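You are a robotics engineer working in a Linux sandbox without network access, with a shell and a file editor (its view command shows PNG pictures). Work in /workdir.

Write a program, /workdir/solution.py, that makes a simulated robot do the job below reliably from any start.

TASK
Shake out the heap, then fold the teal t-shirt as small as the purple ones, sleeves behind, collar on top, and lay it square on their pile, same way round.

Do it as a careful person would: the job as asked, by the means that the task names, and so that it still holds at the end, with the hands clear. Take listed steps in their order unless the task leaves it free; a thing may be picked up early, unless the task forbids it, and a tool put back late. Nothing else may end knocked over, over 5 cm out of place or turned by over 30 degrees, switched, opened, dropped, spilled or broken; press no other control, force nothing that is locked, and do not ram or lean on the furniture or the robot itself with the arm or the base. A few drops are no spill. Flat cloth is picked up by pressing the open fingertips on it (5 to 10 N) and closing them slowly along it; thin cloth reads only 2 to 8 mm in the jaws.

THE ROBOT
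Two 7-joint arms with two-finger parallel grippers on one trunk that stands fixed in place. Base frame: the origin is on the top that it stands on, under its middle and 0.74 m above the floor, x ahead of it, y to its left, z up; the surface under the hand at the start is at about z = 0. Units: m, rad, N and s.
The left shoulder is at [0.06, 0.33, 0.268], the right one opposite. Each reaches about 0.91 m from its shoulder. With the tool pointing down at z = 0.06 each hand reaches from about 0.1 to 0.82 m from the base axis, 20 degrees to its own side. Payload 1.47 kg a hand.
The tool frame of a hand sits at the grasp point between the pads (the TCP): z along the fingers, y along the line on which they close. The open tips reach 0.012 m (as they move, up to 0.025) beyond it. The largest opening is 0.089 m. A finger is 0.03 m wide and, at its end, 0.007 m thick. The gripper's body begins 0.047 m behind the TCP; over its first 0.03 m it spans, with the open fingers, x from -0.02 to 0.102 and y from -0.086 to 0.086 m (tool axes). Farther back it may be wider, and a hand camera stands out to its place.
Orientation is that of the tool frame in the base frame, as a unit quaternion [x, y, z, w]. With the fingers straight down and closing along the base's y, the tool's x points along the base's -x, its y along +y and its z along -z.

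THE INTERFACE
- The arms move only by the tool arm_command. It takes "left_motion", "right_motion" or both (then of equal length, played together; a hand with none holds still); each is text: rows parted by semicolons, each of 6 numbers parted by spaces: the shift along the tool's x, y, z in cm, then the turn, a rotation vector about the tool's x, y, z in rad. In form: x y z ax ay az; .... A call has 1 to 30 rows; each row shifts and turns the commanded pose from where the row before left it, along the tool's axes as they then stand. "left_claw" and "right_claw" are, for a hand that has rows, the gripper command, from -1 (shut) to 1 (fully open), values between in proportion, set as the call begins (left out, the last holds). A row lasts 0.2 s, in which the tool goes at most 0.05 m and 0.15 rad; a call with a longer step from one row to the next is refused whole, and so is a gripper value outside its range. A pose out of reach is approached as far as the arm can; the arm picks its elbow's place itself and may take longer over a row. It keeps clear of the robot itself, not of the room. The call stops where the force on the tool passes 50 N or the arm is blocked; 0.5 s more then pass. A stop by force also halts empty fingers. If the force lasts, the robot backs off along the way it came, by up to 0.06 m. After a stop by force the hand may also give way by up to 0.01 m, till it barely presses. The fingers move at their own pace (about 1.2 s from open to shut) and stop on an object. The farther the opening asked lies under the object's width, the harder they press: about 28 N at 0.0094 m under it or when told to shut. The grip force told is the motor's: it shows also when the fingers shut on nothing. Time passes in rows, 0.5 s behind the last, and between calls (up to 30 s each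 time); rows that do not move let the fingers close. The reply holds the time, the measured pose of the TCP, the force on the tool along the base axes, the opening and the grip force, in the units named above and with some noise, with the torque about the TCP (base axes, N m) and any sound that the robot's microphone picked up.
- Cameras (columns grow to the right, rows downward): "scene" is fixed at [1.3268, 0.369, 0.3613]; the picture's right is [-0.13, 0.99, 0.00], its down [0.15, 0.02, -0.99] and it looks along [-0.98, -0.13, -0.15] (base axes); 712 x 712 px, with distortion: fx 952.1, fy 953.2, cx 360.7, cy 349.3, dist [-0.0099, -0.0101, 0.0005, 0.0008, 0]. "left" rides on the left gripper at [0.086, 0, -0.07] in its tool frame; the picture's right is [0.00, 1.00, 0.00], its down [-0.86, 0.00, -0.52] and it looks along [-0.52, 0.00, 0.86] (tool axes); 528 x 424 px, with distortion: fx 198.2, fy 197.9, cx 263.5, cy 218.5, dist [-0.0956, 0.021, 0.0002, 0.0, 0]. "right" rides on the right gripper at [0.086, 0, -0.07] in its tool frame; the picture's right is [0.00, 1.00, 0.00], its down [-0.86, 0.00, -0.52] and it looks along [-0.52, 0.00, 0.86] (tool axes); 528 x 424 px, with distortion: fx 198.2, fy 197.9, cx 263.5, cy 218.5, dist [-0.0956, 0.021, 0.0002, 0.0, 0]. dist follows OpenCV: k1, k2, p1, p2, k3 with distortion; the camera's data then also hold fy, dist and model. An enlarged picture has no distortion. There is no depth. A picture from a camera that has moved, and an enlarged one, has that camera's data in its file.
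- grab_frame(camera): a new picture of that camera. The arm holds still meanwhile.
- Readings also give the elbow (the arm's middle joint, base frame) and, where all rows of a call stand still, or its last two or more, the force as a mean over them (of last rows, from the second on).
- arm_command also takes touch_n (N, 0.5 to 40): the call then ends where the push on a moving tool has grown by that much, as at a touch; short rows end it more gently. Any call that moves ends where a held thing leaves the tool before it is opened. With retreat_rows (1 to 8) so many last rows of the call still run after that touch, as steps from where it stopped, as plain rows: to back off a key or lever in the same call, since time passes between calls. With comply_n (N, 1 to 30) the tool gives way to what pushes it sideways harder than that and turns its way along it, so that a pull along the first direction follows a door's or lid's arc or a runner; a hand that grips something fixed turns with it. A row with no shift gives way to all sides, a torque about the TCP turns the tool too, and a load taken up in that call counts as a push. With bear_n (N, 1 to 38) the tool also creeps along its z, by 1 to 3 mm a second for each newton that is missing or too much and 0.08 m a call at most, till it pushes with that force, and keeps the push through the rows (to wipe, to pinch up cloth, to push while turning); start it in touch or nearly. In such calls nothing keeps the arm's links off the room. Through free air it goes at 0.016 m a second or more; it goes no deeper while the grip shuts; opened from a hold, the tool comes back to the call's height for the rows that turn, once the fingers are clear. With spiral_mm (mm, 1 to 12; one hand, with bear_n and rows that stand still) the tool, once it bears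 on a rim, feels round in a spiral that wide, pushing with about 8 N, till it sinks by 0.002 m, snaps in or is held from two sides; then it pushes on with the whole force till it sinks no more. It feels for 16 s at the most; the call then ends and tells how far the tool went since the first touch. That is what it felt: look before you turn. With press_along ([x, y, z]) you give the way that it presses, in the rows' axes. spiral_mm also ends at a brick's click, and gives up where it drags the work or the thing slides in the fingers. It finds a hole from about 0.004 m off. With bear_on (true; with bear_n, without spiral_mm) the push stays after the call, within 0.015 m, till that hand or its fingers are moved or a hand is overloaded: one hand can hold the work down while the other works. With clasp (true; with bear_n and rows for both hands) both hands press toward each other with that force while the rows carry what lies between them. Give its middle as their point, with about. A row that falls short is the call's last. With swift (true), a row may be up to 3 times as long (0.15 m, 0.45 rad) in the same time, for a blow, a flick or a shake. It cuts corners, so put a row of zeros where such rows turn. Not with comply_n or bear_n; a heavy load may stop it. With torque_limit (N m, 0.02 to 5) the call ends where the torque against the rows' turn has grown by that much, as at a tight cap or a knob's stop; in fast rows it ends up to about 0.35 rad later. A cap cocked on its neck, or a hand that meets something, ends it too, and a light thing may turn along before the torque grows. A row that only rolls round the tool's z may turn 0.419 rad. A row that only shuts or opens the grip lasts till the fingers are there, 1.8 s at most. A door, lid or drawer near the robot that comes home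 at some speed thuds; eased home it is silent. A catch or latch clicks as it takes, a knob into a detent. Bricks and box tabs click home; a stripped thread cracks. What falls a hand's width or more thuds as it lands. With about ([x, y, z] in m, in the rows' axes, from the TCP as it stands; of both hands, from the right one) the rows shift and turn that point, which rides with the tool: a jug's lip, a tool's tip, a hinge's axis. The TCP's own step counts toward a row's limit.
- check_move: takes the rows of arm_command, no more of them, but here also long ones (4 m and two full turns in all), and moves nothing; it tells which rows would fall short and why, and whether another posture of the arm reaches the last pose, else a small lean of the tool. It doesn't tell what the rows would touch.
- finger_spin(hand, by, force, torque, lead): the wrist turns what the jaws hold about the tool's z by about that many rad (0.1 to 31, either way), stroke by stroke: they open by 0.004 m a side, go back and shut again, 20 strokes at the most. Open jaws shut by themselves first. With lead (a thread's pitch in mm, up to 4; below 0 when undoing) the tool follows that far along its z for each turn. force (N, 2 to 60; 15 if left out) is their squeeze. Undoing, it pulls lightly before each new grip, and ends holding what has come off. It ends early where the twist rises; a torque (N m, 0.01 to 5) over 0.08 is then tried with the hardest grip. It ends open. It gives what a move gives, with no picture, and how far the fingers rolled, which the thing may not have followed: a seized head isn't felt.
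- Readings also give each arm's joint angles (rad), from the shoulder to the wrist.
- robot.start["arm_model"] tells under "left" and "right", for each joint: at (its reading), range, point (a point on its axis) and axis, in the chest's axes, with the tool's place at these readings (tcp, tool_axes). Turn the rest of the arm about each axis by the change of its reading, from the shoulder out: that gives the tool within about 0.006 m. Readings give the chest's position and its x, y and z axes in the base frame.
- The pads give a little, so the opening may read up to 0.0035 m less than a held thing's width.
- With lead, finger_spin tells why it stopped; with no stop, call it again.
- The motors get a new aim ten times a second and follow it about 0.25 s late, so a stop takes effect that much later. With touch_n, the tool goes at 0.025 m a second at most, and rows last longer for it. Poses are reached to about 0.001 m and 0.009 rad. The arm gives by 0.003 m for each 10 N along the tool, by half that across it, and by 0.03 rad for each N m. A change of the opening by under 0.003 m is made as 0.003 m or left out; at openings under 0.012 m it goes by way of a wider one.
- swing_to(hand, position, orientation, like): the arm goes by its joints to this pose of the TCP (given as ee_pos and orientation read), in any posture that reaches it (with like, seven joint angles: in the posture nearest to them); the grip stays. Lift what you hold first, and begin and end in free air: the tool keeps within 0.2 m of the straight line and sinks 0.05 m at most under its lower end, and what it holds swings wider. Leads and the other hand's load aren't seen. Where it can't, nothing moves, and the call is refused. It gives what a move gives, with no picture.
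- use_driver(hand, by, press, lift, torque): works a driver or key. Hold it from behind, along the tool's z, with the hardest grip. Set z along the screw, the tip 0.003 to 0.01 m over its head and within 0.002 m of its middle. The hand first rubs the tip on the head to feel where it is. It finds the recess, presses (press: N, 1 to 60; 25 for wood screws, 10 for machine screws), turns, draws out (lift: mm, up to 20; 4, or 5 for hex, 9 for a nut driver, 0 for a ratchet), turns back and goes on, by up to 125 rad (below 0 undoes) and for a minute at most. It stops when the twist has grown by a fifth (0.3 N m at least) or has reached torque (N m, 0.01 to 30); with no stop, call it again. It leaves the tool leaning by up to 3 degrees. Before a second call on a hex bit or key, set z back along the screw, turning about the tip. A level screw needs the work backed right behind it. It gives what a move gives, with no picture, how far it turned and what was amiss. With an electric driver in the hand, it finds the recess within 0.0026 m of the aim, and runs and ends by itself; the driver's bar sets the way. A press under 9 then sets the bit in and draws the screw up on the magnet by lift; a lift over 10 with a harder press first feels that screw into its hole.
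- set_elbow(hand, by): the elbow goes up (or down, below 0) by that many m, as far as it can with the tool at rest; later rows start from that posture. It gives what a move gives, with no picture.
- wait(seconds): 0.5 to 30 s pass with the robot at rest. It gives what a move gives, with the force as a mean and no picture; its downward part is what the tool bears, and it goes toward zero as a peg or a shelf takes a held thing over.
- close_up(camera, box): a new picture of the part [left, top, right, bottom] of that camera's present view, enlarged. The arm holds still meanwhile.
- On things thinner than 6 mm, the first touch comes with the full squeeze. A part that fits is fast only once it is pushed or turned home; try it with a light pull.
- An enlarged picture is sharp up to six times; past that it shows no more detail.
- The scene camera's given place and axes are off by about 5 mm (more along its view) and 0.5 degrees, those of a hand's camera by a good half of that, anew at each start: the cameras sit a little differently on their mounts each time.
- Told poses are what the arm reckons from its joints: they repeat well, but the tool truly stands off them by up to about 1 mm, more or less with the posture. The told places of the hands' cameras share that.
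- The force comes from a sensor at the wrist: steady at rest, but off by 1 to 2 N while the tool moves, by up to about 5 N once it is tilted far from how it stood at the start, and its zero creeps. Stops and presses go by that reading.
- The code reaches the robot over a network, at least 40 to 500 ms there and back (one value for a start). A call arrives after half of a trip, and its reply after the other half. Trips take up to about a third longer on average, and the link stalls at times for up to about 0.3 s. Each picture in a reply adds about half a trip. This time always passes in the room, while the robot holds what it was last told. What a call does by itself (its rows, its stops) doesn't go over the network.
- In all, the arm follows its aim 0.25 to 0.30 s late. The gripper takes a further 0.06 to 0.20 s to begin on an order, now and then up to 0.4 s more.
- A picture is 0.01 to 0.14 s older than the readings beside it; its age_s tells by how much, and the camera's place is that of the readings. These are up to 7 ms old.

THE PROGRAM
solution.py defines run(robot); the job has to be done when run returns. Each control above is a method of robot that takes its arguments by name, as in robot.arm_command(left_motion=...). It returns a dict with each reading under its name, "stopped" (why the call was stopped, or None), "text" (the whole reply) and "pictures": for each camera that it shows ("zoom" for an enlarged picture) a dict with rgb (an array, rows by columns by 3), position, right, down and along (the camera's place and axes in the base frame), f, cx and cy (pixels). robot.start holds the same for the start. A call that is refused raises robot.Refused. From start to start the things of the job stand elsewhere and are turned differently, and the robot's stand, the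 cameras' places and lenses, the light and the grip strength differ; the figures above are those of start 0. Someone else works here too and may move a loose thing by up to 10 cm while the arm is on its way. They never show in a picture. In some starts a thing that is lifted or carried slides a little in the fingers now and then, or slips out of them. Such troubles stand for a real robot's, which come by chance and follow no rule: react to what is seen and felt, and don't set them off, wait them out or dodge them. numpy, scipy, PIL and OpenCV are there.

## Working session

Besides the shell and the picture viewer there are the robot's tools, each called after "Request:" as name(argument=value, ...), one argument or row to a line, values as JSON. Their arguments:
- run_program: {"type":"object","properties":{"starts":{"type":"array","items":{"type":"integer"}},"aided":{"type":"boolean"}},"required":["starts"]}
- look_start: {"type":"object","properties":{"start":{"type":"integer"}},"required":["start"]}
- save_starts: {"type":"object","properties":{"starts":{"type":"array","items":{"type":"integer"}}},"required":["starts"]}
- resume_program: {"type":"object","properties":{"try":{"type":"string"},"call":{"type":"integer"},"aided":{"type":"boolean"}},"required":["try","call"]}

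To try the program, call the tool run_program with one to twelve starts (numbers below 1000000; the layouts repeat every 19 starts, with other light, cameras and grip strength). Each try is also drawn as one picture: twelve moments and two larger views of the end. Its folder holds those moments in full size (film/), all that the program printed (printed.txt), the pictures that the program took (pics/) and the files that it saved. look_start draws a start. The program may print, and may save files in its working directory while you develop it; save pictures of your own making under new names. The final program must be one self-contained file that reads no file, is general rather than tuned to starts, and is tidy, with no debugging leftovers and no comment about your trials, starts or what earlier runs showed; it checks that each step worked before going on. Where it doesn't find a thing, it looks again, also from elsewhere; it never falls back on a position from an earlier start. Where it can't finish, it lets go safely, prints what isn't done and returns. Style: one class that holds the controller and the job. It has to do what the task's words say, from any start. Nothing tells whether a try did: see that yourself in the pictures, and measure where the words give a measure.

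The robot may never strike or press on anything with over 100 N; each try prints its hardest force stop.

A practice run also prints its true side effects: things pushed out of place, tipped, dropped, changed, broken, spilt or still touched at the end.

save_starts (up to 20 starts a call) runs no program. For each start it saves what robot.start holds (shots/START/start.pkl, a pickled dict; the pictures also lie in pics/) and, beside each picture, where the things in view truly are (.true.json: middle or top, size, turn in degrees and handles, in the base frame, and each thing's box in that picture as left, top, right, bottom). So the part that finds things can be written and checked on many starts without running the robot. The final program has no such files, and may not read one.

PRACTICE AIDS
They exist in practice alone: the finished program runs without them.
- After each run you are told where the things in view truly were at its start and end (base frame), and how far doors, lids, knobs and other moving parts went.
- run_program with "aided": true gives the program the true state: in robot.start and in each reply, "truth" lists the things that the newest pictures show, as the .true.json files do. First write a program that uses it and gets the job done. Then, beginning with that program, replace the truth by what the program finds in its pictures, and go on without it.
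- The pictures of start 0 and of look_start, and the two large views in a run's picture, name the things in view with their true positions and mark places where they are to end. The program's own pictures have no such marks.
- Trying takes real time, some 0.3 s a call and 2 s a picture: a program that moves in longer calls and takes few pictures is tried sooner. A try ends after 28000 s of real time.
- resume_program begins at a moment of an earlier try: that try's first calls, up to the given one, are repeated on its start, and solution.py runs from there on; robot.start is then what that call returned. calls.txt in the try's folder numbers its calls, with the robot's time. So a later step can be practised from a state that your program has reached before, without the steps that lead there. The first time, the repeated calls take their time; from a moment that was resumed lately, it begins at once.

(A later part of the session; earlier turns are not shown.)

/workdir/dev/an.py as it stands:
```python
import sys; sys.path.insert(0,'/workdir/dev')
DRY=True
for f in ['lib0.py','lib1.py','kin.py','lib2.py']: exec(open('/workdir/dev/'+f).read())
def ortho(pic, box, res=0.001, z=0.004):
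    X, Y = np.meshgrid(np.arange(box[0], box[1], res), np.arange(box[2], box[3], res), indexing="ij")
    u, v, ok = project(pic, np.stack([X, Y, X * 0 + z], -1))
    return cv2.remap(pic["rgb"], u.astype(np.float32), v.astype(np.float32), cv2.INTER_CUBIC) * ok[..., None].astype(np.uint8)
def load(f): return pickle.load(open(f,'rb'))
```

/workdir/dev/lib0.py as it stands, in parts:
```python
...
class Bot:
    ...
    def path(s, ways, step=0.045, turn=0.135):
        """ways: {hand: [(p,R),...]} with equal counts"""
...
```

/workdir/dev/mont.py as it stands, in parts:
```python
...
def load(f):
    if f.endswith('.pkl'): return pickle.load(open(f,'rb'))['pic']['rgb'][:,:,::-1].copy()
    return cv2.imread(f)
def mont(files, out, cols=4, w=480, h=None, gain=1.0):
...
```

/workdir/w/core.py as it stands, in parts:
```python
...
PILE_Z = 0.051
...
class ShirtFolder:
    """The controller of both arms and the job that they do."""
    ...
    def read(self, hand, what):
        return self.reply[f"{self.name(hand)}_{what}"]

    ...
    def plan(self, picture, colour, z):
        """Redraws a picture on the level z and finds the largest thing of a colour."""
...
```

```bash
cd /workdir/w; cat d_job.py
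```

```text
    # ---------------------------------------------------------------- opening the heap

    def drag(self, grip):
        """Lifts the shirt by one corner, shakes it and trails it over the table, so that it lies at full length."""
        self.pinch({MAIN: (self.pinch_pose(MAIN, grip.xy, grip.inward), grip.inward)})
        start = self.pose(MAIN)
        self.move({MAIN: start._replace(z=0.15)}, {MAIN: Pose(0.4 + 0.62j, 0.56, deg(40))}, pace=0.075)
        self.shake()
        way = ((0.38 + 0.78j, 0.52, 50), (0.37 + 0.57j, 0.22, 30), (0.36 + 0.39j, 0.08, 10), (0.35 + 0.3j, 0.04, 0))
        self.move(*({MAIN: Pose(xy, z, deg(yaw))} for xy, z, yaw in way), pace=0.06)
        self.drags, self.dragged_to = self.drags + 1, self.pose(MAIN).xy
        self.release({MAIN: -0.025j})

    def spread(self, grips, span, end, angle):
        """Lifts the shirt with both hands, shakes it out and draws it in over the table's edge.

        The helping hand ends at end, with the main hand in the direction angle from it. Both keep their hold.
        """
        up = np.pi / 2
        line = up + wrap(np.angle(grips[MAIN].xy - grips[AID].xy) - up)
        twist = {h: wrap(line + np.pi * (h == MAIN) - np.angle(grip.toward)) for h, grip in grips.items()}
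        spin = {h: (line - angle - twist[h]) / 2 - deg(30) * (h == AID) for h in grips}
        self.pinch({h: (self.pinch_pose(h, grip.xy, grip.inward, spin[h]), grip.inward) for h, grip in grips.items()})
        start = {h: self.pose(h) for h in grips}
        gap = abs(start[MAIN].xy - start[AID].xy)

        def both(xy, z, direction, width=span):
            places = {AID: xy, MAIN: xy + width * cis(direction)}
            yaws = {h: start[h].yaw + twist[h] + direction - line for h in places}
            yaws[AID] = np.clip(yaws[AID], deg(-70), deg(105))
            yaws[MAIN] = np.clip(yaws[MAIN], deg(-95), deg(165))
            return {h: Pose(places[h], z, yaws[h], self.shy(h, places[h])) for h in places}

        hang = 0.48 + 0.3j - 0.5j * span
        self.move({h: pose._replace(xy=pose.xy + 0.04, z=0.12) for h, pose in start.items()},
                  both((start[AID].xy + hang) / 2 + 0.05, 0.3, (line + up) / 2, min(gap, span)),
                  both(hang, 0.52, up), pace=0.075)
        self.shake()
        bow = 0.2j * (angle - up)
        self.move(both(0.64 + 0.22j, 0.38, up), both(0.645 + 0.25j, 0.11, up), pace=0.075)
        self.move(both(0.56 + 1j * (0.25 + end.imag) / 2 + 0.55 * bow, 0.06, up + 0.35 * (angle - up)),
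                  both(0.42 + 1j * end.imag + 0.9 * bow, 0.05, up + 0.75 * (angle - up)),
                  both(end + 0.115 + 0.65 * bow, 0.04, angle), both(end, 0.036, angle))

    @staticmethod
    def shy(hand, xy):
        """The lean that keeps a low hand's wrist away from the main arm's shoulder."""
        to_base = BASE[MAIN] - xy
        return unit(to_base) * np.clip(((0.33, 0.25)[hand] - abs(to_base)) / WRIST, 0, 0.5)

    def let_lie(self):
        """Ends a spread."""
        line = unit(self.pose(MAIN).xy - self.pose(AID).xy)
        self.release({AID: -0.02 * line, MAIN: 0.02 * line})

    def can_take(self, aid, main):
        """Whether the two hands can pinch these places together."""
        return (aid is not None and main is not None
                and abs(aid.xy - BASE[AID]) < FAR and abs(aid.xy - BASE[MAIN]) > 0.2
                and max(aid.xy.real, main.xy.real) < self.edge - 0.012
                and abs(main.xy - BASE[MAIN]) > 0.26 and abs(main.xy - aid.xy) > 0.2
                and main.xy.imag > aid.xy.imag - 0.12)

    def spread_by_shoulder(self, plan, fit, side):
        """Spreads the shirt by one shoulder and the other sleeve, so that the first sleeve unrolls."""
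        other = self.free_corner(plan, fit, on_side(TIP, -side))
        for distance in (0.09, 0.02):
            point = TIP + distance * unit(SEAM - TIP)
            grip = self.edge_grip(plan, fit, on_side(point, side), on_side(-1j * unit(TIP - SEAM), side),
                                  on_side(TIP, -side))
            if self.can_take(grip, other):
                axis, hold = cis(deg(-152)), TIP.conjugate() - point
                self.spread({AID: grip, MAIN: other}, abs(hold) - 0.03, 0.3 + 0.31j + axis * (point - TIP),
                            np.angle(axis * hold))
                self.let_lie()
                self.unrolled = True
                return True
        return False

    def spread_by_side(self, plan, fit, side, tip):
        """Spreads the shirt by a sleeve and the hem corner below it, and folds that side in."""
        cuff, hem = on_side(TIP + 0.014 * unit(CUFF - TIP), side), on_side(HEM + 0.02, side)
        sleeve = fit._replace(origin=tip.xy - fit.axis * on_side(TIP, side))
        grips = {AID: self.edge_grip(plan, sleeve, cuff, on_side(-1j * unit(CUFF - TIP), side), hem),
                 MAIN: self.edge_grip(plan, fit, hem, 1j * side, cuff)}
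        if not self.can_take(grips[AID], grips[MAIN]):
            return False
        self.spread(grips, 0.303, 0.175 + 0.258j, deg(117))
        across = cis(deg(42))
        self.arc({AID: self.pose(AID).xy + 0.245 * across, MAIN: self.pose(MAIN).xy + 0.09 * across})
        self.release({AID: 0.02 * across * cis(deg(-30)), MAIN: 0.025 * across})
        return True

    def open_further(self):
        """One step from a heap toward a shirt that lies on its face with one side folded; tells if it is there."""
        plan = self.look()
        fit = self.fit_creased(plan)
        dragged_to, self.dragged_to = self.dragged_to, None
        unrolled, self.unrolled = self.unrolled, False
        if fit.score > 0.85:
            if len(self.print_on(plan, self.is_teal)) > 40:
                side = 1
            elif self.covered(fit, PRINT + 0j):
                side = np.sign(-fit.axis.real)
            else:
                side = -1
            tip, hem = (self.free_corner(plan, fit, on_side(point, side)) for point in (TIP, HEM))
            unrolled = self.match(plan, fit, on_side(TIP, side)) > 0.8 or unrolled
            if tip and hem and unrolled and self.spread_by_side(plan, fit, side, tip):
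                return True
            if self.spread_by_shoulder(plan, fit, side):
                return False
            for grip in (tip, hem):
                if grip and abs(grip.xy - BASE[MAIN]) > 0.26:
                    return self.drag(grip)
        if dragged_to is None:
            clear = plan._replace(points=plan.points[abs(plan.points - BASE[MAIN]) > 0.24])
            return self.drag(self.far_end(clear, plan.points.mean()))
        far = self.far_end(plan, dragged_to)
        near = self.far_end(plan, far.xy)
        length = abs(far.xy - near.xy)
        if self.drags > 1 and length > 0.42 and self.can_take(near, far):
            self.spread({AID: near, MAIN: far}, min(length - 0.01, 0.48), 0.3 + 0.29j, deg(108))
            return self.let_lie()
        return self.drag(far)

    # ---------------------------------------------------------------- folding

    def arc(self, ends, twist=0.0, z=0.036):
        """Carries the held edges over to ends, low enough not to pull on the cloth that stays."""
        start = {h: self.pose(h) for h in ends}
        stations = []
        for turn in np.linspace(0, np.pi, 9)[1:]:
            k = (1 - np.cos(turn)) / 2
            places = {h: p.xy + k * (ends[h] - p.xy) for h, p in start.items()}
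            stations.append({h: Pose(places[h],
                                     p.z + k * (z - p.z) + (0.4 * abs(ends[h] - p.xy) + 0.01) * np.sin(turn),
                                     p.yaw + k * twist, self.shy(h, places[h]) * (len(ends) > 1)) for h, p in start.items()})
        self.move(*stations)

    def smooth(self):
        """Draws the free hem corner out to where it belongs; returns how the shirt then lies."""
        for _ in range(4):
            plan = self.look()
            axis = cis(deg(-52))
            fit = Fit(plan.points.mean() - axis * (MIDDLE + 0.04j), axis, 1, 1, 0)
            fit = self.fit_outline(plan, fit, OUTLINE[(OUTLINE.imag > -0.06) & (OUTLINE.real > 0.15)])
            if fit.score < 0.75 or len(self.print_on(plan, self.is_teal)) > 150:
                break
            foot = self.far_end(plan, fit.origin + fit.axis * TIP).xy
            axis = unit((fit.origin + fit.axis * np.conj(NECK) - foot) / (np.conj(NECK) + 0.5j * WIDTH))
            place, outward = foot + axis * (HEM + 0.5j * WIDTH), axis * cis(deg(135))
            grip = self.corner(plan, place, outward, 0.15)
            if abs(grip.xy - place) < 0.02:
                return plan, self.fit_outline(plan, fit, OUTLINE[OUTLINE.imag > -0.06])
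            self.pinch({MAIN: (self.pinch_pose(MAIN, grip.xy, grip.inward), grip.inward)})
            start = self.pose(MAIN)
            end = start._replace(xy=place - 0.01 * outward, z=0.036, yaw=start.yaw + np.angle(-outward / grip.inward))
            self.move({MAIN: start._replace(z=0.06)}, {MAIN: end._replace(z=0.06)}, {MAIN: end}, pace=0.03)
            self.release({MAIN: 0.02 * outward})
        raise RuntimeError("the shirt does not lie flat")

    def fold_far_side(self, plan, fit):
        """Folds the far side in, first the sleeve and then the hem; returns how the strip lies."""
        near = [along(self.border(plan, fit.origin + fit.axis * x, -1j * fit.axis) - fit.origin, 1j * fit.axis)
                for x in (0.04, 0.37)]
        if max(abs(y + WIDTH / 2) for y in near) > 0.03:
            raise RuntimeError("the first side is folded crooked")
        cuff = np.linspace(TIP, CUFF, 11)[2:-1]
        cuff = cuff[min(np.count_nonzero((fit.origin + fit.axis * cuff).real > self.edge - 0.015), len(cuff) - 1)]
        for point, outward, side in ((cuff, -1j * unit(CUFF - TIP), near[1]), (HEM + 0.02, 1j, near[0])):
            grip = self.edge_grip(plan, fit, point, outward)
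            self.pinch({MAIN: (self.pinch_pose(MAIN, grip.xy, grip.inward, deg(-20)), grip.inward)})
            held = (self.pose(MAIN).xy - fit.origin) / fit.axis
            if point.real < MIDDLE:
                held = point - 0.5j * PINCH
            self.arc({MAIN: fit.origin + fit.axis * complex(held.real, 2 * (side + WIDTH) + 0.004 - held.imag)},
                     np.angle(-np.conj(outward) / outward))
            self.release({MAIN: 0.025 * fit.axis * np.conj(outward)})
            plan = self.look()
        fit = fit._replace(origin=fit.origin + 1j * fit.axis * (np.mean(near) + WIDTH / 2))
        fit = self.fit_outline(plan, fit, OUTLINE.real + 1j * np.clip(OUTLINE.imag, -WIDTH / 2, WIDTH / 2))
        if fit.score < 0.7:
            raise RuntimeError("the sides are not folded in")
        return plan, fit

    def take_end(self, plan, middle, outward, axis, half, opening, deeper=0.0):
        """Pinches one end of the folded shirt with both hands side by side; returns a maker of their poses."""
        spots = {}
        for h, side in ((AID, -1), (MAIN, 1)):
            xy = self.border(plan, middle + 1j * side * half * axis, outward) - deeper * outward
            yaw = self.heading(h, xy) + wrap(np.angle(1j * axis) - self.heading(h, xy))
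            lean = -side * deg((8, 12)[h]) * 1j * axis
            radial = self.within_reach(h, Pose(xy, TOUCH_Z, yaw, lean)).lean - lean
            spots[h] = Pose(xy, TOUCH_Z, yaw, lean + 1.3 * abs(radial) * 1j * axis), -outward
        self.pinch(spots, opening, 0.5)
        start = {h: self.pose(h) for h in spots}

        def both(xy, z, direction=axis, lean=0.0):
            places = {h: xy + 1j * side * half * direction for h, side in ((AID, -1), (MAIN, 1))}
            return {h: Pose(place, z, min(start[h].yaw + np.angle(direction / axis), self.heading(h, place) + deg(160)),
                            direction * (lean + deg((-8, 12)[h]) * 1j)) for h, place in places.items()}

        return (start[MAIN].xy + start[AID].xy) / 2, both

    def fold_in_half(self, plan, fit):
        """Takes both shoulders, draws the strip into reach and lays the collar on the hem."""
        here, both = self.take_end(plan, fit.origin + fit.axis * 0.3, fit.axis, fit.axis, 0.08, 0.044, 0.004)
        length = along(here - fit.origin, fit.axis)
        pull = (self.edge - 0.015 - (fit.origin + fit.axis * (MIDDLE + 0.5j * WIDTH)).real) / fit.axis.real
        hem, end = here + (pull - length) * fit.axis, 0.435 - length
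        self.move(both(here + 0.02 * fit.axis, 0.07), both(here + (pull - 0.02) * fit.axis, 0.11))
        way = (((0.3, 0.11), (0.2, 0.1), (0.12, 0.085), (end + 0.015, 0.065), (end, 0.045)) if FLAG("low") else
               ((0.29, 0.18), (0.19, 0.19), (0.11, 0.15), (end + 0.02, 0.09), (end, 0.045)))
        self.move(*(both(hem + forward * fit.axis, z) for forward, z in way))
        self.release({h: -0.03 * fit.axis for h in (AID, MAIN)})

    def lay_on_pile(self, toward_crease):
        """Takes the folded shirt by one end and draws it onto the pile."""
        pile, way = self.find_pile()
        plan = self.look()
        middle, size, angle = cv2.minAreaRect(np.c_[plan.points.real, plan.points.imag].astype(np.float32))
        axis = toward_crease * cis(wrap(deg(angle) - np.angle(toward_crease), np.pi / 2))
        if FLAG("crease"):
            here, both = self.take_end(plan, complex(*middle), axis, axis, 0.07, 0.045, 0.004)
            self.move(both(here - 0.02 * axis, 0.1), both(here - 0.08 * axis, 0.22),
                      both(here - 0.1 * axis, 0.33), both(pile + 0.02 * way, 0.33, way))
            self.move(both(pile - 0.11 * way, 0.32, way), both(pile - 0.11 * way, 0.26, way))
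            self.move(*(both(pile + forward * way, PILE_Z + z, way, lean) for forward, z, lean in
                        ((-0.05, 0.17, 0), (0.01, 0.115, -0.15), (0.06, 0.07, -0.3), (0.09, 0.04, -0.4))))
            self.release({h: 0.025 * way for h in (AID, MAIN)})
        else:
            here, both = self.take_end(plan, complex(*middle), -axis, axis, 0.07, 0.056, 0.004)
            self.move(both(here + 0.02 * axis, 0.1), both(here + 0.08 * axis, 0.2),
                      both(here + 0.14 * axis, 0.32), both(pile + 0.15 * way, 0.32, way))
            self.move(*(both(pile + forward * way, PILE_Z + z, way, lean) for forward, z, lean in
                        ((0.13, 0.21, 0), (0.06, 0.17, 0), (0, 0.12, 0), (-0.05, 0.075, 0), (-0.08, 0.04, 0))))
            self.release({h: -0.035 * way for h in (AID, MAIN)})

    # ---------------------------------------------------------------- the job

    def recover(self):
        """Puts down whatever is still held, on the table, and lifts the hands."""
        self.holding = {h for h in self.holding if self.read(h, "width") > EMPTY}
        if self.holding:
            with suppress(RuntimeError, self.robot.Refused):
                poses = {h: self.pose(h) for h in self.holding}
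                back = min(0.36 - max(p.xy.real for p in poses.values()), 0)
                self.move({h: p._replace(xy=p.xy + back, z=max(p.z, 0.1)) for h, p in poses.items()},
                          {h: p._replace(xy=p.xy + back, z=0.1) for h, p in poses.items()})
        self.holding = set()
        for h in (AID, MAIN):
            with suppress(RuntimeError, self.robot.Refused):
                pose = self.pose(h)
                self.play({h: [pose]}, 0.03)
                self.move({h: pose._replace(xy=pose.xy + 0.04, z=max(pose.z, 0.16))})

    def step(self):
        """Does the next thing that the shirt needs; tells whether the job is done."""
        if not self.open_further():
            return False
        plan, fit = self.fold_far_side(*self.smooth())
        self.fold_in_half(plan, fit)
        self.lay_on_pile(fit.axis)
        return True

    def run(self):
        for _ in range(MAX_STEPS):
            try:
                if self.step():
                    break
            except (RuntimeError, self.robot.Refused):
                self.recover()
        self.swing(MAIN, Pose(0.35 + 0.6j, 0.35, deg(40)))
        self.find_pile()


def run(robot):
    ShirtFolder(robot).run()
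```

```bash
cd /workdir/w; cat tail.py x1.py x2.py mk.sh fake.py lg.sh sub.py; ls /workdir /workdir/dev; ls /workdir/tries 2>/dev/null | tail
```

```text
# ======================= dev tail
import pickle, time, traceback, builtins, os
np.set_printoptions(precision=3, suppress=True, linewidth=170)
DRY = globals().get("DRY", False)
_log = None if DRY else open("log.txt", "a")
def log(*a): builtins.print(*a, file=_log, flush=True)
def fmt(x):
    if isinstance(x, Plan): return "plan"
    if isinstance(x, Grip): return "G(%s in%.0f)" % (fmt(x.xy), np.degrees(np.angle(x.inward)))
    if isinstance(x, Fit): return "Fit(O=%s th=%.0f n=%.0f off=%.3f sc=%.3f)" % (fmt(x.origin), np.degrees(np.angle(x.axis)), np.degrees(np.angle(x.normal)), x.offset, x.score)
    if isinstance(x, Pose): return "(%.3f,%.3f,%.3f y%.0f l%.0f@%.0f)" % (x.xy.real, x.xy.imag, x.z, np.degrees(x.yaw), np.degrees(abs(x.lean)), np.degrees(np.angle(x.lean)))
    if isinstance(x, complex): return "(%.3f,%.3f)" % (x.real, x.imag)
    if isinstance(x, float): return "%.3f" % x
    if isinstance(x, dict): return "{" + " ".join("%s:%s" % (k, fmt(v)) for k, v in x.items()) + "}"
    if isinstance(x, (list, tuple)): return "[" + " ".join(fmt(v) for v in x) + "]"
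    if isinstance(x, np.ndarray) and x.size > 8: return "arr%s" % (x.shape,)
    return str(x)
class Spy:
    def __init__(s, robot): s.r = robot; s.start = robot.start; s.Refused = robot.Refused; s.n = 0; s.t0 = time.time(); s.last = robot.start; s.k = 0
    def __getattr__(s, name):
        def f(**a):
            try: r = getattr(s.r, name)(**a)
            except s.Refused as e: log("  REFUSED", name, str(e)[:300]); raise
            s.n += 1
            if "left_ee_pos" in r: s.last = r
            hs = [h for h in ("left", "right") if h + "_motion" in a or a.get("hand") == h]
            for h in hs:
                log("  #%d t=%.1f/%.0f %s %s p=%s F=%s w=%.4f e=%s q=%s" % (s.n, r["time"], time.time() - s.t0, name[:3], h[0], np.array(r[h + "_ee_pos"]), np.round(r[h + "_contact_force"], 1), r[h + "_width"], np.round(r[h + "_elbow"], 2), np.round(r[h + "_joint angles"], 1)))
            if r.get("stopped"): log("  STOPPED", r["stopped"])
            if name in ("close_up", "grab_frame"):
                pic = next(iter(r["pictures"].values())); s.k += 1
                if not DRY: pickle.dump(dict(pic=pic, truth=r.get("truth"), n=s.n, cam=a["camera"], read={k: v for k, v in s.last.items() if k not in ("pictures", "text")}), open("v_%02d.pkl" % s.k, "wb"))
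                t = [o for o in r.get("truth") or [] if "teal" in o["name"]]
                log("  #%d PIC v_%02d %s" % (s.n, s.k, a["camera"]), {k: t[0][k] for k in ("own_corners", "neck", "top_z", "lies_open")} if t else "")
            return r
        return f
def trace(name, ret=False):
    f = getattr(ShirtFolder, name)
    def g(self, *a, **k):
        if not ret: log(">", name, fmt(list(a)), fmt(k) if k else "")
        try: r = f(self, *a, **k)
        except (RuntimeError, self.robot.Refused) as e: log("! %s failed: %s" % (name, str(e)[:200])); raise
        if ret: log("=", name, fmt(r))
        return r
    setattr(ShirtFolder, name, g)
for _n in "smooth drag spread fold_far_side fold_in_half lay_on_pile recover pinch spread_by_side spread_by_shoulder".split():
    if hasattr(ShirtFolder, _n): trace(_n)
for _n in "fit_creased fit_outline find_pile match".split(): trace(_n, True)
_po = ShirtFolder.print_on
def _po2(self, *a):
    r = _po(self, *a); log("= print", len(r)); return r
ShirtFolder.print_on = _po2
def main(f): f.run()

FLAGS = set()
def FLAG(n): return n in FLAGS
IDS = {952.1: 16, 931.8: 1, 829.4: 3, 807.6: 4, 917.6: 7, 833.5: 8, 773.3: 9, 753.6: 12, 826.0: 13, 725.1: 17, 760.0: 18}
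def main(f):
    k = IDS.get(round(f.robot.start["pictures"]["scene"]["f"], 2), 0)
    if k % 2: FLAGS.add("low")
    if k % 3 == 0: FLAGS.add("crease")
    log("FLAGS", k, FLAGS)
    f.run()
IDS = {952.1: 16, 931.8: 1, 829.4: 3, 807.6: 4, 917.6: 7, 833.5: 8, 773.3: 9, 753.6: 12, 826.0: 13, 725.1: 17, 760.0: 18}
def main(f):
    FLAGS.update(os.environ.get("FL","").split())
    fit = Fit(0.185+0.645j,cis(deg(-51)),1,1,1)
    plan, fit = f.fold_far_side(f.look(), fit)
    f.fold_in_half(plan, fit)
    f.lay_on_pile(fit.axis)
#!/bin/bash
# ./mk.sh [exp.py]  -> dev build ; ./mk.sh final -> clean build
cd /workdir/w
cat a_head.py b_move.py c_see.py d_job.py > core.py
if [ "$1" = final ]; then cp core.py ../solution.py; else
cat core.py tail.py $1 > ../solution.py
cat >> ../solution.py <<'EOT'
def run(robot):
    try:
        f = ShirtFolder(Spy(robot)); main(f)
    except Exception:
        if DRY: raise
        log(traceback.format_exc())
EOT
fi
python3 -m py_compile ../solution.py && date
# kinematic dry run: python3 w/fake.py START pkl pkl ...   (pictures handed out in order)
import sys, pickle, numpy as np, os
from scipy.spatial.transform import Rotation as Rot
exec(open('/workdir/dev/kin.py').read())
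class Refused(Exception): pass
class Out(BaseException): pass
class Fake:
    Refused = Refused
    def __init__(s, start, pics):
        s.start = pickle.load(open('/workdir/shots/%d/start.pkl' % start, 'rb')); s.pics = pics
        s.k = {h: Kin(s.start, h) for h in ('left', 'right')}
        s.st = dict(s.start, stopped=None); s.q = {h: np.array(s.start['arm_model'][h]['at']) for h in s.k}
    def put(s, h):
        tp, tR, pts, _ = s.k[h].fk(s.q[h])
        s.st[h + '_ee_pos'] = list(tp); s.st[h + '_orientation'] = list(Rot.from_matrix(tR).as_quat()); s.st[h + '_joint angles'] = list(s.q[h]); s.st[h + '_elbow'] = list(pts[3])
    def arm_command(s, **a):
        n = 0
        for h in s.k:
            if h + '_motion' not in a: continue
            p, R, _, _ = s.k[h].fk(s.q[h]); ex = 9; worst = 0; dqm = 0
            rows = a[h + '_motion'].split(';'); n = len(rows); assert n <= 30
            for r in rows:
                v = np.array(r.split(), float); m = 3 if a.get('swift') else 1
                assert np.linalg.norm(v[:3]) <= 5 * m + 1e-3, v
                assert np.linalg.norm(v[3:]) <= 0.15 * m + 1e-4, v
                p = p + R @ v[:3] / 100; R = R @ Rot.from_rotvec(v[3:]).as_matrix()
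                q, e = s.k[h].ik(s.q[h], p, R); dqm = max(dqm, abs(q - s.q[h]).max()); s.q[h] = q; worst = max(worst, e)
                pts = s.k[h].fk(q)[2]; ex = min(ex, pts[2][0], pts[3][0])
            s.put(h)
            if h + '_claw' in a: s.st[h + '_width'] = max(0.003, (a[h + '_claw'] + 1) / 2 * 0.089)
            if ex < -0.12 or worst > 0.003 or dqm > 0.6: print('      !!!! [%s rows %d minelbowx %.2f err %.3f dq %.2f]' % (h, n, ex, worst, dqm))
        s.st['time'] += 0.2 * n + 0.65
        return dict(s.st)
    def swing_to(s, hand, position, orientation, like=None):
        q, e = s.k[hand].ik(like, np.array(position), Rot.from_quat(orientation).as_matrix(), 100); s.q[hand] = q; s.put(hand); s.st['time'] += 2
        if e > 0.003: print('      !!!! swing err', e)
        return dict(s.st)
    def close_up(s, camera, box):
        if not s.pics: raise Out()
        return dict(s.st, pictures={'zoom': pickle.load(open('/workdir/' + s.pics.pop(0), 'rb'))['pic']})
    def grab_frame(s, camera): return dict(s.st, pictures={camera: s.start['pictures'][camera]})
    def wait(s, seconds): return dict(s.st)
if __name__ == '__main__':
    os.makedirs('/tmp/dry', exist_ok=True); os.chdir('/tmp/dry')
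    G = {'DRY': True}; exec(open('/workdir/solution.py').read(), G)
    try: G['run'](Fake(int(sys.argv[1]), sys.argv[2:]))
    except Out: print('out of pictures')
#!/bin/bash
# compact summary of a run's logs: lg.sh RUN [starts...]
r=$1; shift; ds=""; if [ $# = 0 ]; then ds=$(ls -d runs/${r}_start* | sort -V); else for k in "$@"; do ds="$ds runs/${r}_start$k"; done; fi
for d in $ds; do echo -n "=== ${d#runs/}: "; python3 - $d/log.txt <<'P'
import sys,re
o=[];ex=9;t=0;rt=0
for l in open(sys.argv[1]):
    m=re.search(r' t=([\d.]+)/(\d+).* e=\[ *(-?[\d.]+)',l)
    if m: t=m[1]; rt=m[2]; ex=min(ex,float(m[3])); continue
    m=re.match(r'  #(\d+) PIC v_(\d+)',l)
    if m: o.append('| v%s#%s'%(m[2],m[1])); continue
    m=re.match(r'= fit_(creased|outline) .*th=(\S+) .*sc=(\S+?)\)',l)
    if m:
        if m[1]=='outline' or float(m[3])>0.8: o.append('%s(%s %.2f)'%(m[1][0],m[2],float(m[3])))
        continue
    m=re.match(r'= (print|match) (\S+)',l)
    if m: o.append(m[1][0]+m[2][:4]); continue
    m=re.match(r'> (\w+)',l)
    if m:
        n={'spread_by_side':'side?','spread_by_shoulder':'sh?','spread':'SPREAD','drag':'DRAG','pinch':''}.get(m[1],m[1].upper())
        if n: o.append(n)
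        continue
    if l.startswith('!'):
        x='!'+l.split(':',1)[1].strip()[:70]
        if x not in o[-1:]: o.append(x)
    elif l.startswith(('FLAGS','*')) or 'Error' in l: o.append(l.strip()[:150])
    elif 'REFUSED' in l: o.append('REF')
print('t=%s/%s elbow %.2f'%(t,rt,ex),' '.join(o))
P
done
def sub(fn, a, b):
    fn='/workdir/w/'+fn; s=open(fn).read(); assert s.count(a)==1, (fn, s.count(a), a); open(fn,'w').write(s.replace(a,b))
def between(fn, a, b, new):
    fn='/workdir/w/'+fn; s=open(fn).read(); i=s.index(a); j=s.index(b,i+1) if b else len(s); open(fn,'w').write(s[:i]+new+s[j:])
/workdir:
__pycache__
dev
pics
runs
shots
solution.py
start0
tmp
w

/workdir/dev:
an.py
e1.py
e10.py
e11.py
e12.py
e13.py
e2.py
e3.py
e4.py
e5.py
e6.py
e7.py
e8.py
e9.py
fake.py
kin.py
lib0.py
lib1.py
lib2.py
lib3.py
lib4.py
mk.sh
model.py
mont.py
om.py
pk.py
```

```bash
cd /workdir; cat dev/om.py; cat w/tout.py; cat shots/0/pics/*scene*.true.json | head -80
```

```text
exec(open('/workdir/dev/an.py').read())
import argparse
from mont import mont
a=argparse.ArgumentParser(); a.add_argument('f',nargs='+'); a.add_argument('-c',type=int,default=3); a.add_argument('-w',type=int,default=560); a.add_argument('-b',type=float,nargs=4,default=[0.0,0.6,0.2,0.8]); a.add_argument('-z',type=float,default=0.006)
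a=a.parse_args(); ims=[]
for f in a.f:
    d=load(f); res=(a.b[3]-a.b[2])/a.w; im=ortho(d['pic'],a.b,res,a.z); m=teal(im)>0
    g=np.median(im[m][:,1]) if m.any() else 100
    o=np.clip((im[:,:,::-1].astype(float)*130/g-110)*1.5+110,0,255).astype(np.uint8).copy()
    for x in np.arange(np.ceil(a.b[0]*10)/10,a.b[1],0.1):
        for y in np.arange(np.ceil(a.b[2]*10)/10,a.b[3],0.1): cv2.drawMarker(o,(int((y-a.b[2])/res),int((x-a.b[0])/res)),(255,255,255),cv2.MARKER_CROSS,5)
    cv2.putText(o,f.replace('runs/','').replace('start','s').replace('.pkl',''),(3,13),0,0.45,(0,255,255),1); ims.append(o)
mont(ims,'/workdir/tmp/a.jpg',a.c,ims[0].shape[1],ims[0].shape[0])
import sys, pickle, time; sys.path.insert(0,'/workdir/dev')
exec(open('/workdir/w/core.py').read())
from mont import mont
s=ShirtFolder.__new__(ShirtFolder); s.side=1; s.creases=None; s.edge=0.55
ims=[]
for f in sys.argv[1:]:
    d=pickle.load(open(f,'rb')); p=s.plan(d['pic'],s.is_teal,0.006); t=time.process_time()
    axis = cis(deg(-49)); fit = Fit(p.points.mean() - axis * (MIDDLE + 0.04j), axis, 1, 1, 0)
    fit = s.fit_outline(p, fit, OUTLINE[(OUTLINE.imag > -0.06) & (OUTLINE.real > 0.15)])
    place, outward = fit.origin + fit.axis * HEM, fit.axis * cis(deg(135)); g=s.corner(p,place,outward,0.15)
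    print(f,np.round(fit.origin,3),round(np.degrees(np.angle(fit.axis))),round(fit.score,2),round(abs(g.xy-place),3),round(time.process_time()-t,2))
    im=p.rgb[:,:,::-1].copy()
    for L in s.layers(fit):
        z=(L-CORNER)/CELL*16; cv2.polylines(im,[np.rint(np.c_[z.imag,z.real]).astype(np.int32)],True,(0,255,255),1,cv2.LINE_AA,shift=4)
    ims.append(im[140:470,370:750].copy())
mont(ims,'/workdir/tmp/a.jpg',5,380,330)
{"time_s": 0.0, "things": [{"name": "teal painting t-shirt", "centre": [0.326, 0.416, 0.032], "corners": [[0.431, 0.378, 0.002], [0.315, 0.511, 0.009], [0.221, 0.42, 0.009], [0.314, 0.309, 0.006]], "top_z": 0.12, "own_corners": [[0.259, 0.417, 0.002], [0.313, 0.42, 0.001], [0.369, 0.322, 0.001], [0.268, 0.497, 0.001]], "lies_open": 0.21, "neck": [0.421, 0.394, 0.002], "box": [420, 440, 612, 585]}, {"name": "folded purple t-shirt", "centre": [0.32, 0.047, 0.04], "size": [0.189, 0.229, 0.021], "yaw": 95.0, "tilt": 0, "foot_top_z": [0.03, 0.051], "box": [88, 471, 281, 538]}, {"name": "folded purple t-shirt", "centre": [0.308, 0.04, 0.019], "size": [0.189, 0.229, 0.021], "yaw": 92.0, "tilt": 0, "foot_top_z": [0.007, 0.031], "box": [82, 493, 279, 556]}, {"name": "t-shirt board", "centre": [0.315, 0.042, 0.005], "size": [0.25, 0.29, 0.009], "yaw": 93.0, "tilt": 0, "foot_top_z": [0.0, 0.009], "box": [27, 488, 312, 583]}]}
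```

```bash
cd /workdir; ls runs | tail -15; ls runs/018_start12 | head -40; w/lg.sh 018
```

```text
017_start6
017_start8
017_start9
018_start0
018_start1
018_start10
018_start11
018_start12
018_start2
018_start3
018_start4
018_start5
018_start6
018_start8
018_start9
calls.txt
film
film.png
log.txt
pics
printed.txt
solution.py
v_01.pkl
v_02.pkl
v_03.pkl
v_04.pkl
v_05.pkl
v_06.pkl
v_07.pkl
v_08.pkl
v_09.pkl
v_10.pkl
v_11.pkl
v_12.pkl
v_13.pkl
v_14.pkl
=== 018_start0: t=330.7/1532 elbow -0.15 FLAGS 16 set() | v01#3 DRAG | v02#15 DRAG | v03#27 SPREAD | v04#47 c(-134 0.92) p250 m0.77 sh? SPREAD | v05#62 c(-151 0.91) p0 m0.36 side? sh? SPREAD | v06#77 c(-158 0.95) p0 m0.81 side? SPREAD SMOOTH | v07#93 o(-49 0.84) p82 | v08#103 o(-49 0.84) p75 | v09#113 o(-50 0.80) p92 | v10#123 o(-54 0.70) !the shirt does not lie flat RECOVER | v11#131 DRAG | v12#143 SPREAD | v13#158 c(-156 0.96) p18 m0.38 sh? DRAG | v14#171 p31
=== 018_start1: t=243.2/1162 elbow -0.10 FLAGS 1 {'low'} | v01#3 DRAG | v02#15 DRAG !stopped in row 16 (left hand): the held thing left the tool; the comma RECOVER | v03#30 DRAG | v04#42 SPREAD | v05#57 DRAG | v06#69 SPREAD | v07#84 c(55 0.87) p0 m0.94 sh? DRAG | v08#96 c(-2 0.86) p0 m0.90 sh? DRAG | v09#108 SPREAD | v10#123 p484
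=== 018_start2: t=401.3/1513 elbow -0.06 FLAGS 16 set() | v01#3 DRAG | v02#15 DRAG | v03#27 SPREAD | v04#42 c(53 0.91) p983 m0.52 sh? DRAG | v05#54 SPREAD | v06#69 c(-165 0.92) p1027 m0.55 sh? SPREAD | v07#84 c(-158 0.96) p1111 m0.86 side? SPREAD SMOOTH | v08#100 o(-51 0.86) p0 | v09#110 o(-52 1.00) p0 | v10#120 o(-55 0.98) p0 | v11#130 o(-59 0.98) p0 o(-56 0.86) FOLD_FAR_SIDE | v12#140 | v13#150 o(-53 0.93) FOLD_IN_HALF LAY_ON_PILE | v14#162 | v15#164 p468 | v16#168 REF REF !it found no way there; nothing moved RECOVER | v17#178 DRAG !stopped in row 1 (left hand): the held thing left the tool; the comman RECOVER | v18#191 DRAG | v19#204 | v20#206 p470
=== 018_start3: t=329.2/1418 elbow -0.06 FLAGS 3 {'crease', 'low'} | v01#3 DRAG | v02#15 DRAG | v03#27 SPREAD | v04#42 c(53 0.92) p911 m0.57 sh? DRAG | v05#54 SPREAD | v06#69 c(-165 0.94) p1023 m0.60 sh? SPREAD | v07#84 c(-159 0.96) p1086 m0.89 side? SPREAD SMOOTH | v08#100 o(-55 0.91) p0 | v09#110 o(-57 0.98) p0 o(-53 0.83) FOLD_FAR_SIDE !the first side is folded crooked RECOVER | v10#118 c(-54 0.94) p0 m0.00 sh? DRAG | v11#130 SPREAD | v12#145 p631
=== 018_start4: t=391.0/1565 elbow -0.10 FLAGS 4 set() | v01#3 DRAG | v02#15 DRAG | v03#27 SPREAD | v04#42 c(134 0.92) p592 m0.00 sh? DRAG | v05#54 SPREAD | v06#69 c(56 0.94) p0 m0.91 side? sh? DRAG | v07#81 SPREAD | v08#96 c(-162 0.96) p0 m0.80 side? sh? SPREAD | v09#111 c(-155 0.96) p120 m0.72 side? SPREAD SMOOTH | v10#127 o(-51 0.91) p0 | v11#137 o(-51 0.98) p0 o(-47 0.83) FOLD_FAR_SIDE | v12#147 | v13#157 o(-45 0.91) FOLD_IN_HALF LAY_ON_PILE | v14#174 p678 | v15#178 REF REF !it found no way there; nothing moved RECOVER | v16#188 p650
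=== 018_start5: t=319.7/1468 elbow -0.06 FLAGS 16 set() | v01#3 DRAG | v02#15 DRAG | v03#27 SPREAD | v04#42 c(56 0.93) p0 m0.91 side? sh? DRAG | v05#54 SPREAD | v06#69 c(-162 0.94) p1024 m0.58 sh? SPREAD | v07#89 c(-156 0.94) p1128 m0.59 side? SPREAD SMOOTH | v08#105 o(-57 0.89) p0 o(-50 0.84) FOLD_FAR_SIDE !the first side is folded crooked RECOVER | v09#113 c(-51 0.93) p0 m0.00 sh? DRAG | v10#125 SPREAD | v11#140 p446
=== 018_start6: t=275.0/1331 elbow -0.09 FLAGS 16 set() | v01#3 DRAG | v02#15 DRAG | v03#32 SPREAD | v04#47 c(56 0.89) p0 m0.96 sh? DRAG | v05#59 SPREAD | v06#74 c(-157 0.96) p0 m0.77 sh? SPREAD | v07#89 c(-154 0.95) p0 m0.71 side? SPREAD SMOOTH | v08#105 o(-62 0.86) p0 o(-53 0.76) FOLD_FAR_SIDE !the first side is folded crooked RECOVER | v09#113 c(-53 0.93) p0 m0.00 sh? DRAG | v10#125 SPREAD | v11#140 | v12#142 p394
=== 018_start8: t=256.3/1142 elbow -0.06 FLAGS 8 set() | v01#3 DRAG | v02#15 DRAG | v03#27 SPREAD | v04#42 c(-81 0.88) p0 m0.00 sh? DRAG | v05#54 SPREAD | v06#69 c(68 0.86) p0 m0.71 sh? DRAG | v07#81 c(87 0.81) SPREAD | v08#96 c(61 0.92) p942 m0.45 sh? DRAG | v09#108 SPREAD | v10#123 p495
=== 018_start9: t=335.4/1471 elbow -0.06 FLAGS 9 {'low', 'crease'} | v01#3 DRAG | v02#15 DRAG | v03#27 SPREAD | v04#42 c(-34 0.91) p0 m0.07 sh? SPREAD | v05#57 c(-158 0.90) p312 m0.10 sh? SPREAD !the fingers did not catch the cloth RECOVER | v06#84 c(-157 0.90) p317 m0.07 sh? SPREAD !the fingers did not catch the cloth RECOVER | v07#111 c(-157 0.90) p324 m0.07 sh? SPREAD !the fingers did not catch the cloth RECOVER | v08#138 c(-157 0.90) p329 m0.08 sh? SPREAD !the fingers did not catch the cloth RECOVER | v09#165 c(-157 0.90) p327 m0.10 sh? SPREAD !the fingers did not catch the cloth RECOVER | v10#192 p67
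=== 018_start10: t=353.5/1511 elbow -0.15 FLAGS 16 set() | v01#3 DRAG | v02#15 DRAG | v03#27 SPREAD | v04#42 c(-24 0.89) p351 m0.89 side? sh? DRAG | v05#54 SPREAD | v06#69 c(-161 0.94) p485 m0.64 sh? SPREAD | v07#84 c(-159 0.94) p504 m0.75 side? SPREAD SMOOTH | v08#100 o(-54 0.98) p0 o(-50 0.87) FOLD_FAR_SIDE | v09#110 | v10#120 o(-44 0.88) FOLD_IN_HALF !stopped in row 1 (right hand): the held thing left the tool; the comma RECOVER | v11#135 c(-48 0.85) p0 m0.00 sh? DRAG | v12#147 c(-98 0.81) SPREAD | v13#162 | v14#164 p462
=== 018_start11: t=342.7/1500 elbow -0.06 FLAGS 16 set() | v01#3 DRAG | v02#15 DRAG | v03#27 SPREAD | v04#42 c(-165 0.94) p288 m0.71 sh? SPREAD | v05#57 c(-158 0.94) p635 m0.65 side? SPREAD SMOOTH | v06#73 o(-55 0.80) p0 | v07#83 o(-56 0.82) p0 o(-51 0.73) FOLD_FAR_SIDE | v08#93 | v09#103 o(-47 0.89) FOLD_IN_HALF LAY_ON_PILE | v10#115 p11 | v11#119 REF REF !it found no way there; nothing moved RECOVER | v12#129 DRAG | v13#141 DRAG | v14#153 SPREAD !stopped in row 8 (left hand): the held thing left the tool; the comman RECOVER | v15#171 RECOVER | v16#179 p6
=== 018_start12: t=345.1/1478 elbow -0.15 FLAGS 12 {'crease'} | v01#3 DRAG | v02#15 DRAG | v03#27 SPREAD | v04#47 c(-10 0.88) p183 m0.90 side? sh? DRAG | v05#59 SPREAD | v06#74 c(-28 0.87) p0 m0.26 sh? SPREAD | v07#89 c(-158 0.91) p635 m0.65 side? SPREAD SMOOTH | v08#105 o(-56 0.80) p0 o(-45 0.74) FOLD_FAR_SIDE | v09#115 | v10#130 o(-45 0.84) FOLD_IN_HALF LAY_ON_PILE | v11#142 p455 | v12#146 | v13#160 | v14#162 p0
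```

View /workdir/start0/pics/000_scene.png

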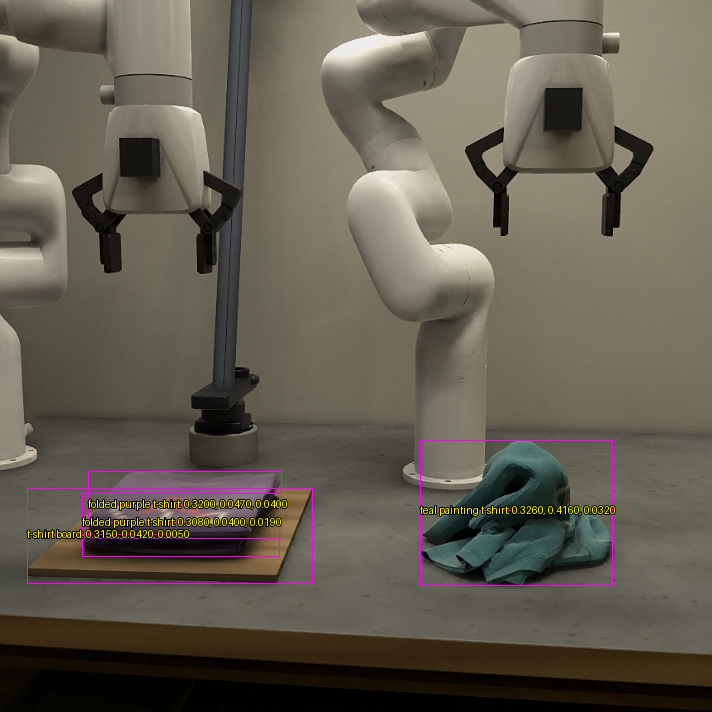

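```bash
cd /workdir; python3 dev/om.py runs/018_start2/v_0{2,3,4,5,6,7,8}.pkl runs/018_start2/v_1{1,2,3,5}.pkl runs/018_start3/v_0{6,7,8,9}.pkl runs/018_start5/v_0{6,7,8}.pkl runs/018_start6/v_0{6,7,8}.pkl runs/018_start12/v_{08,10,12}.pkl -c 6 -w 320 -b 0.02 0.62 0.2 0.82
```

```text
(no output)
```

View /workdir/tmp/a.jpg

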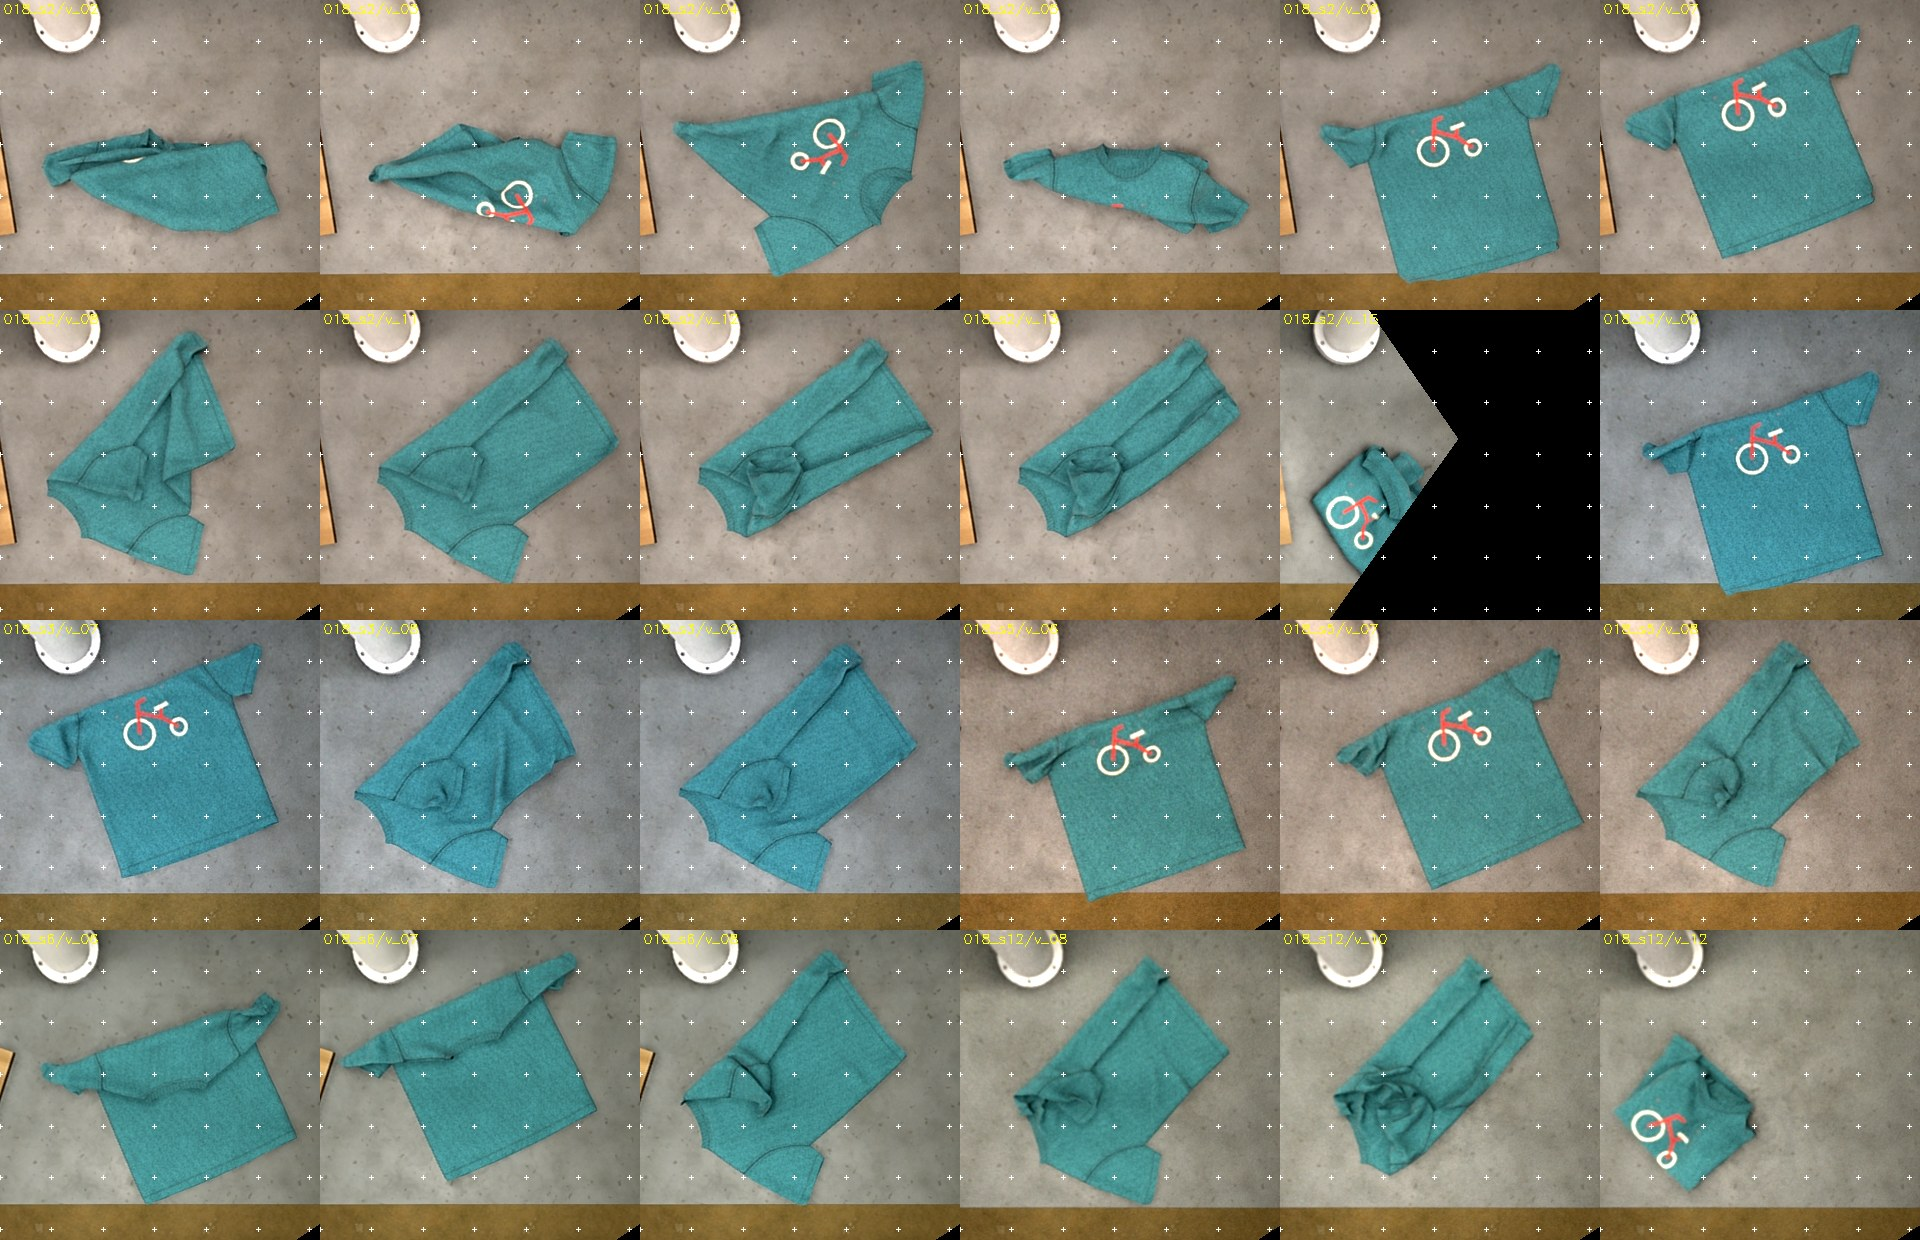

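```bash
cd /workdir; mkdir -p w/old018 && cp w/a_head.py w/b_move.py w/c_see.py w/d_job.py w/old018/
cat > tmp/pl.py <<'E'
import sys, pickle, glob; sys.path.insert(0,'/workdir/dev')
exec(open('/workdir/w/core.py').read())
from mont import mont
s=ShirtFolder.__new__(ShirtFolder); s.side=1; s.creases=None; s.edge=0.55
ims=[]
for f in sorted(glob.glob('runs/018_start*/v_*.pkl')):
    d=pickle.load(open(f,'rb'))
    if d['cam']!='right': continue
    p=s.plan(d['pic'],s.is_purple,PILE_Z)
    im=p.rgb[:,:,::-1].copy(); c,_=cv2.findContours(p.mask.astype(np.uint8),0,1); cv2.drawContours(im,c,-1,(0,255,255),1)
    im=im[205:425,200:440].copy(); cv2.putText(im,f[9:-4],(2,12),0,0.4,(0,255,255),1); ims.append(im)
mont(ims,'/workdir/tmp/a.jpg',7,240,220)
E
python3 tmp/pl.py
```

```text
(no output)
```

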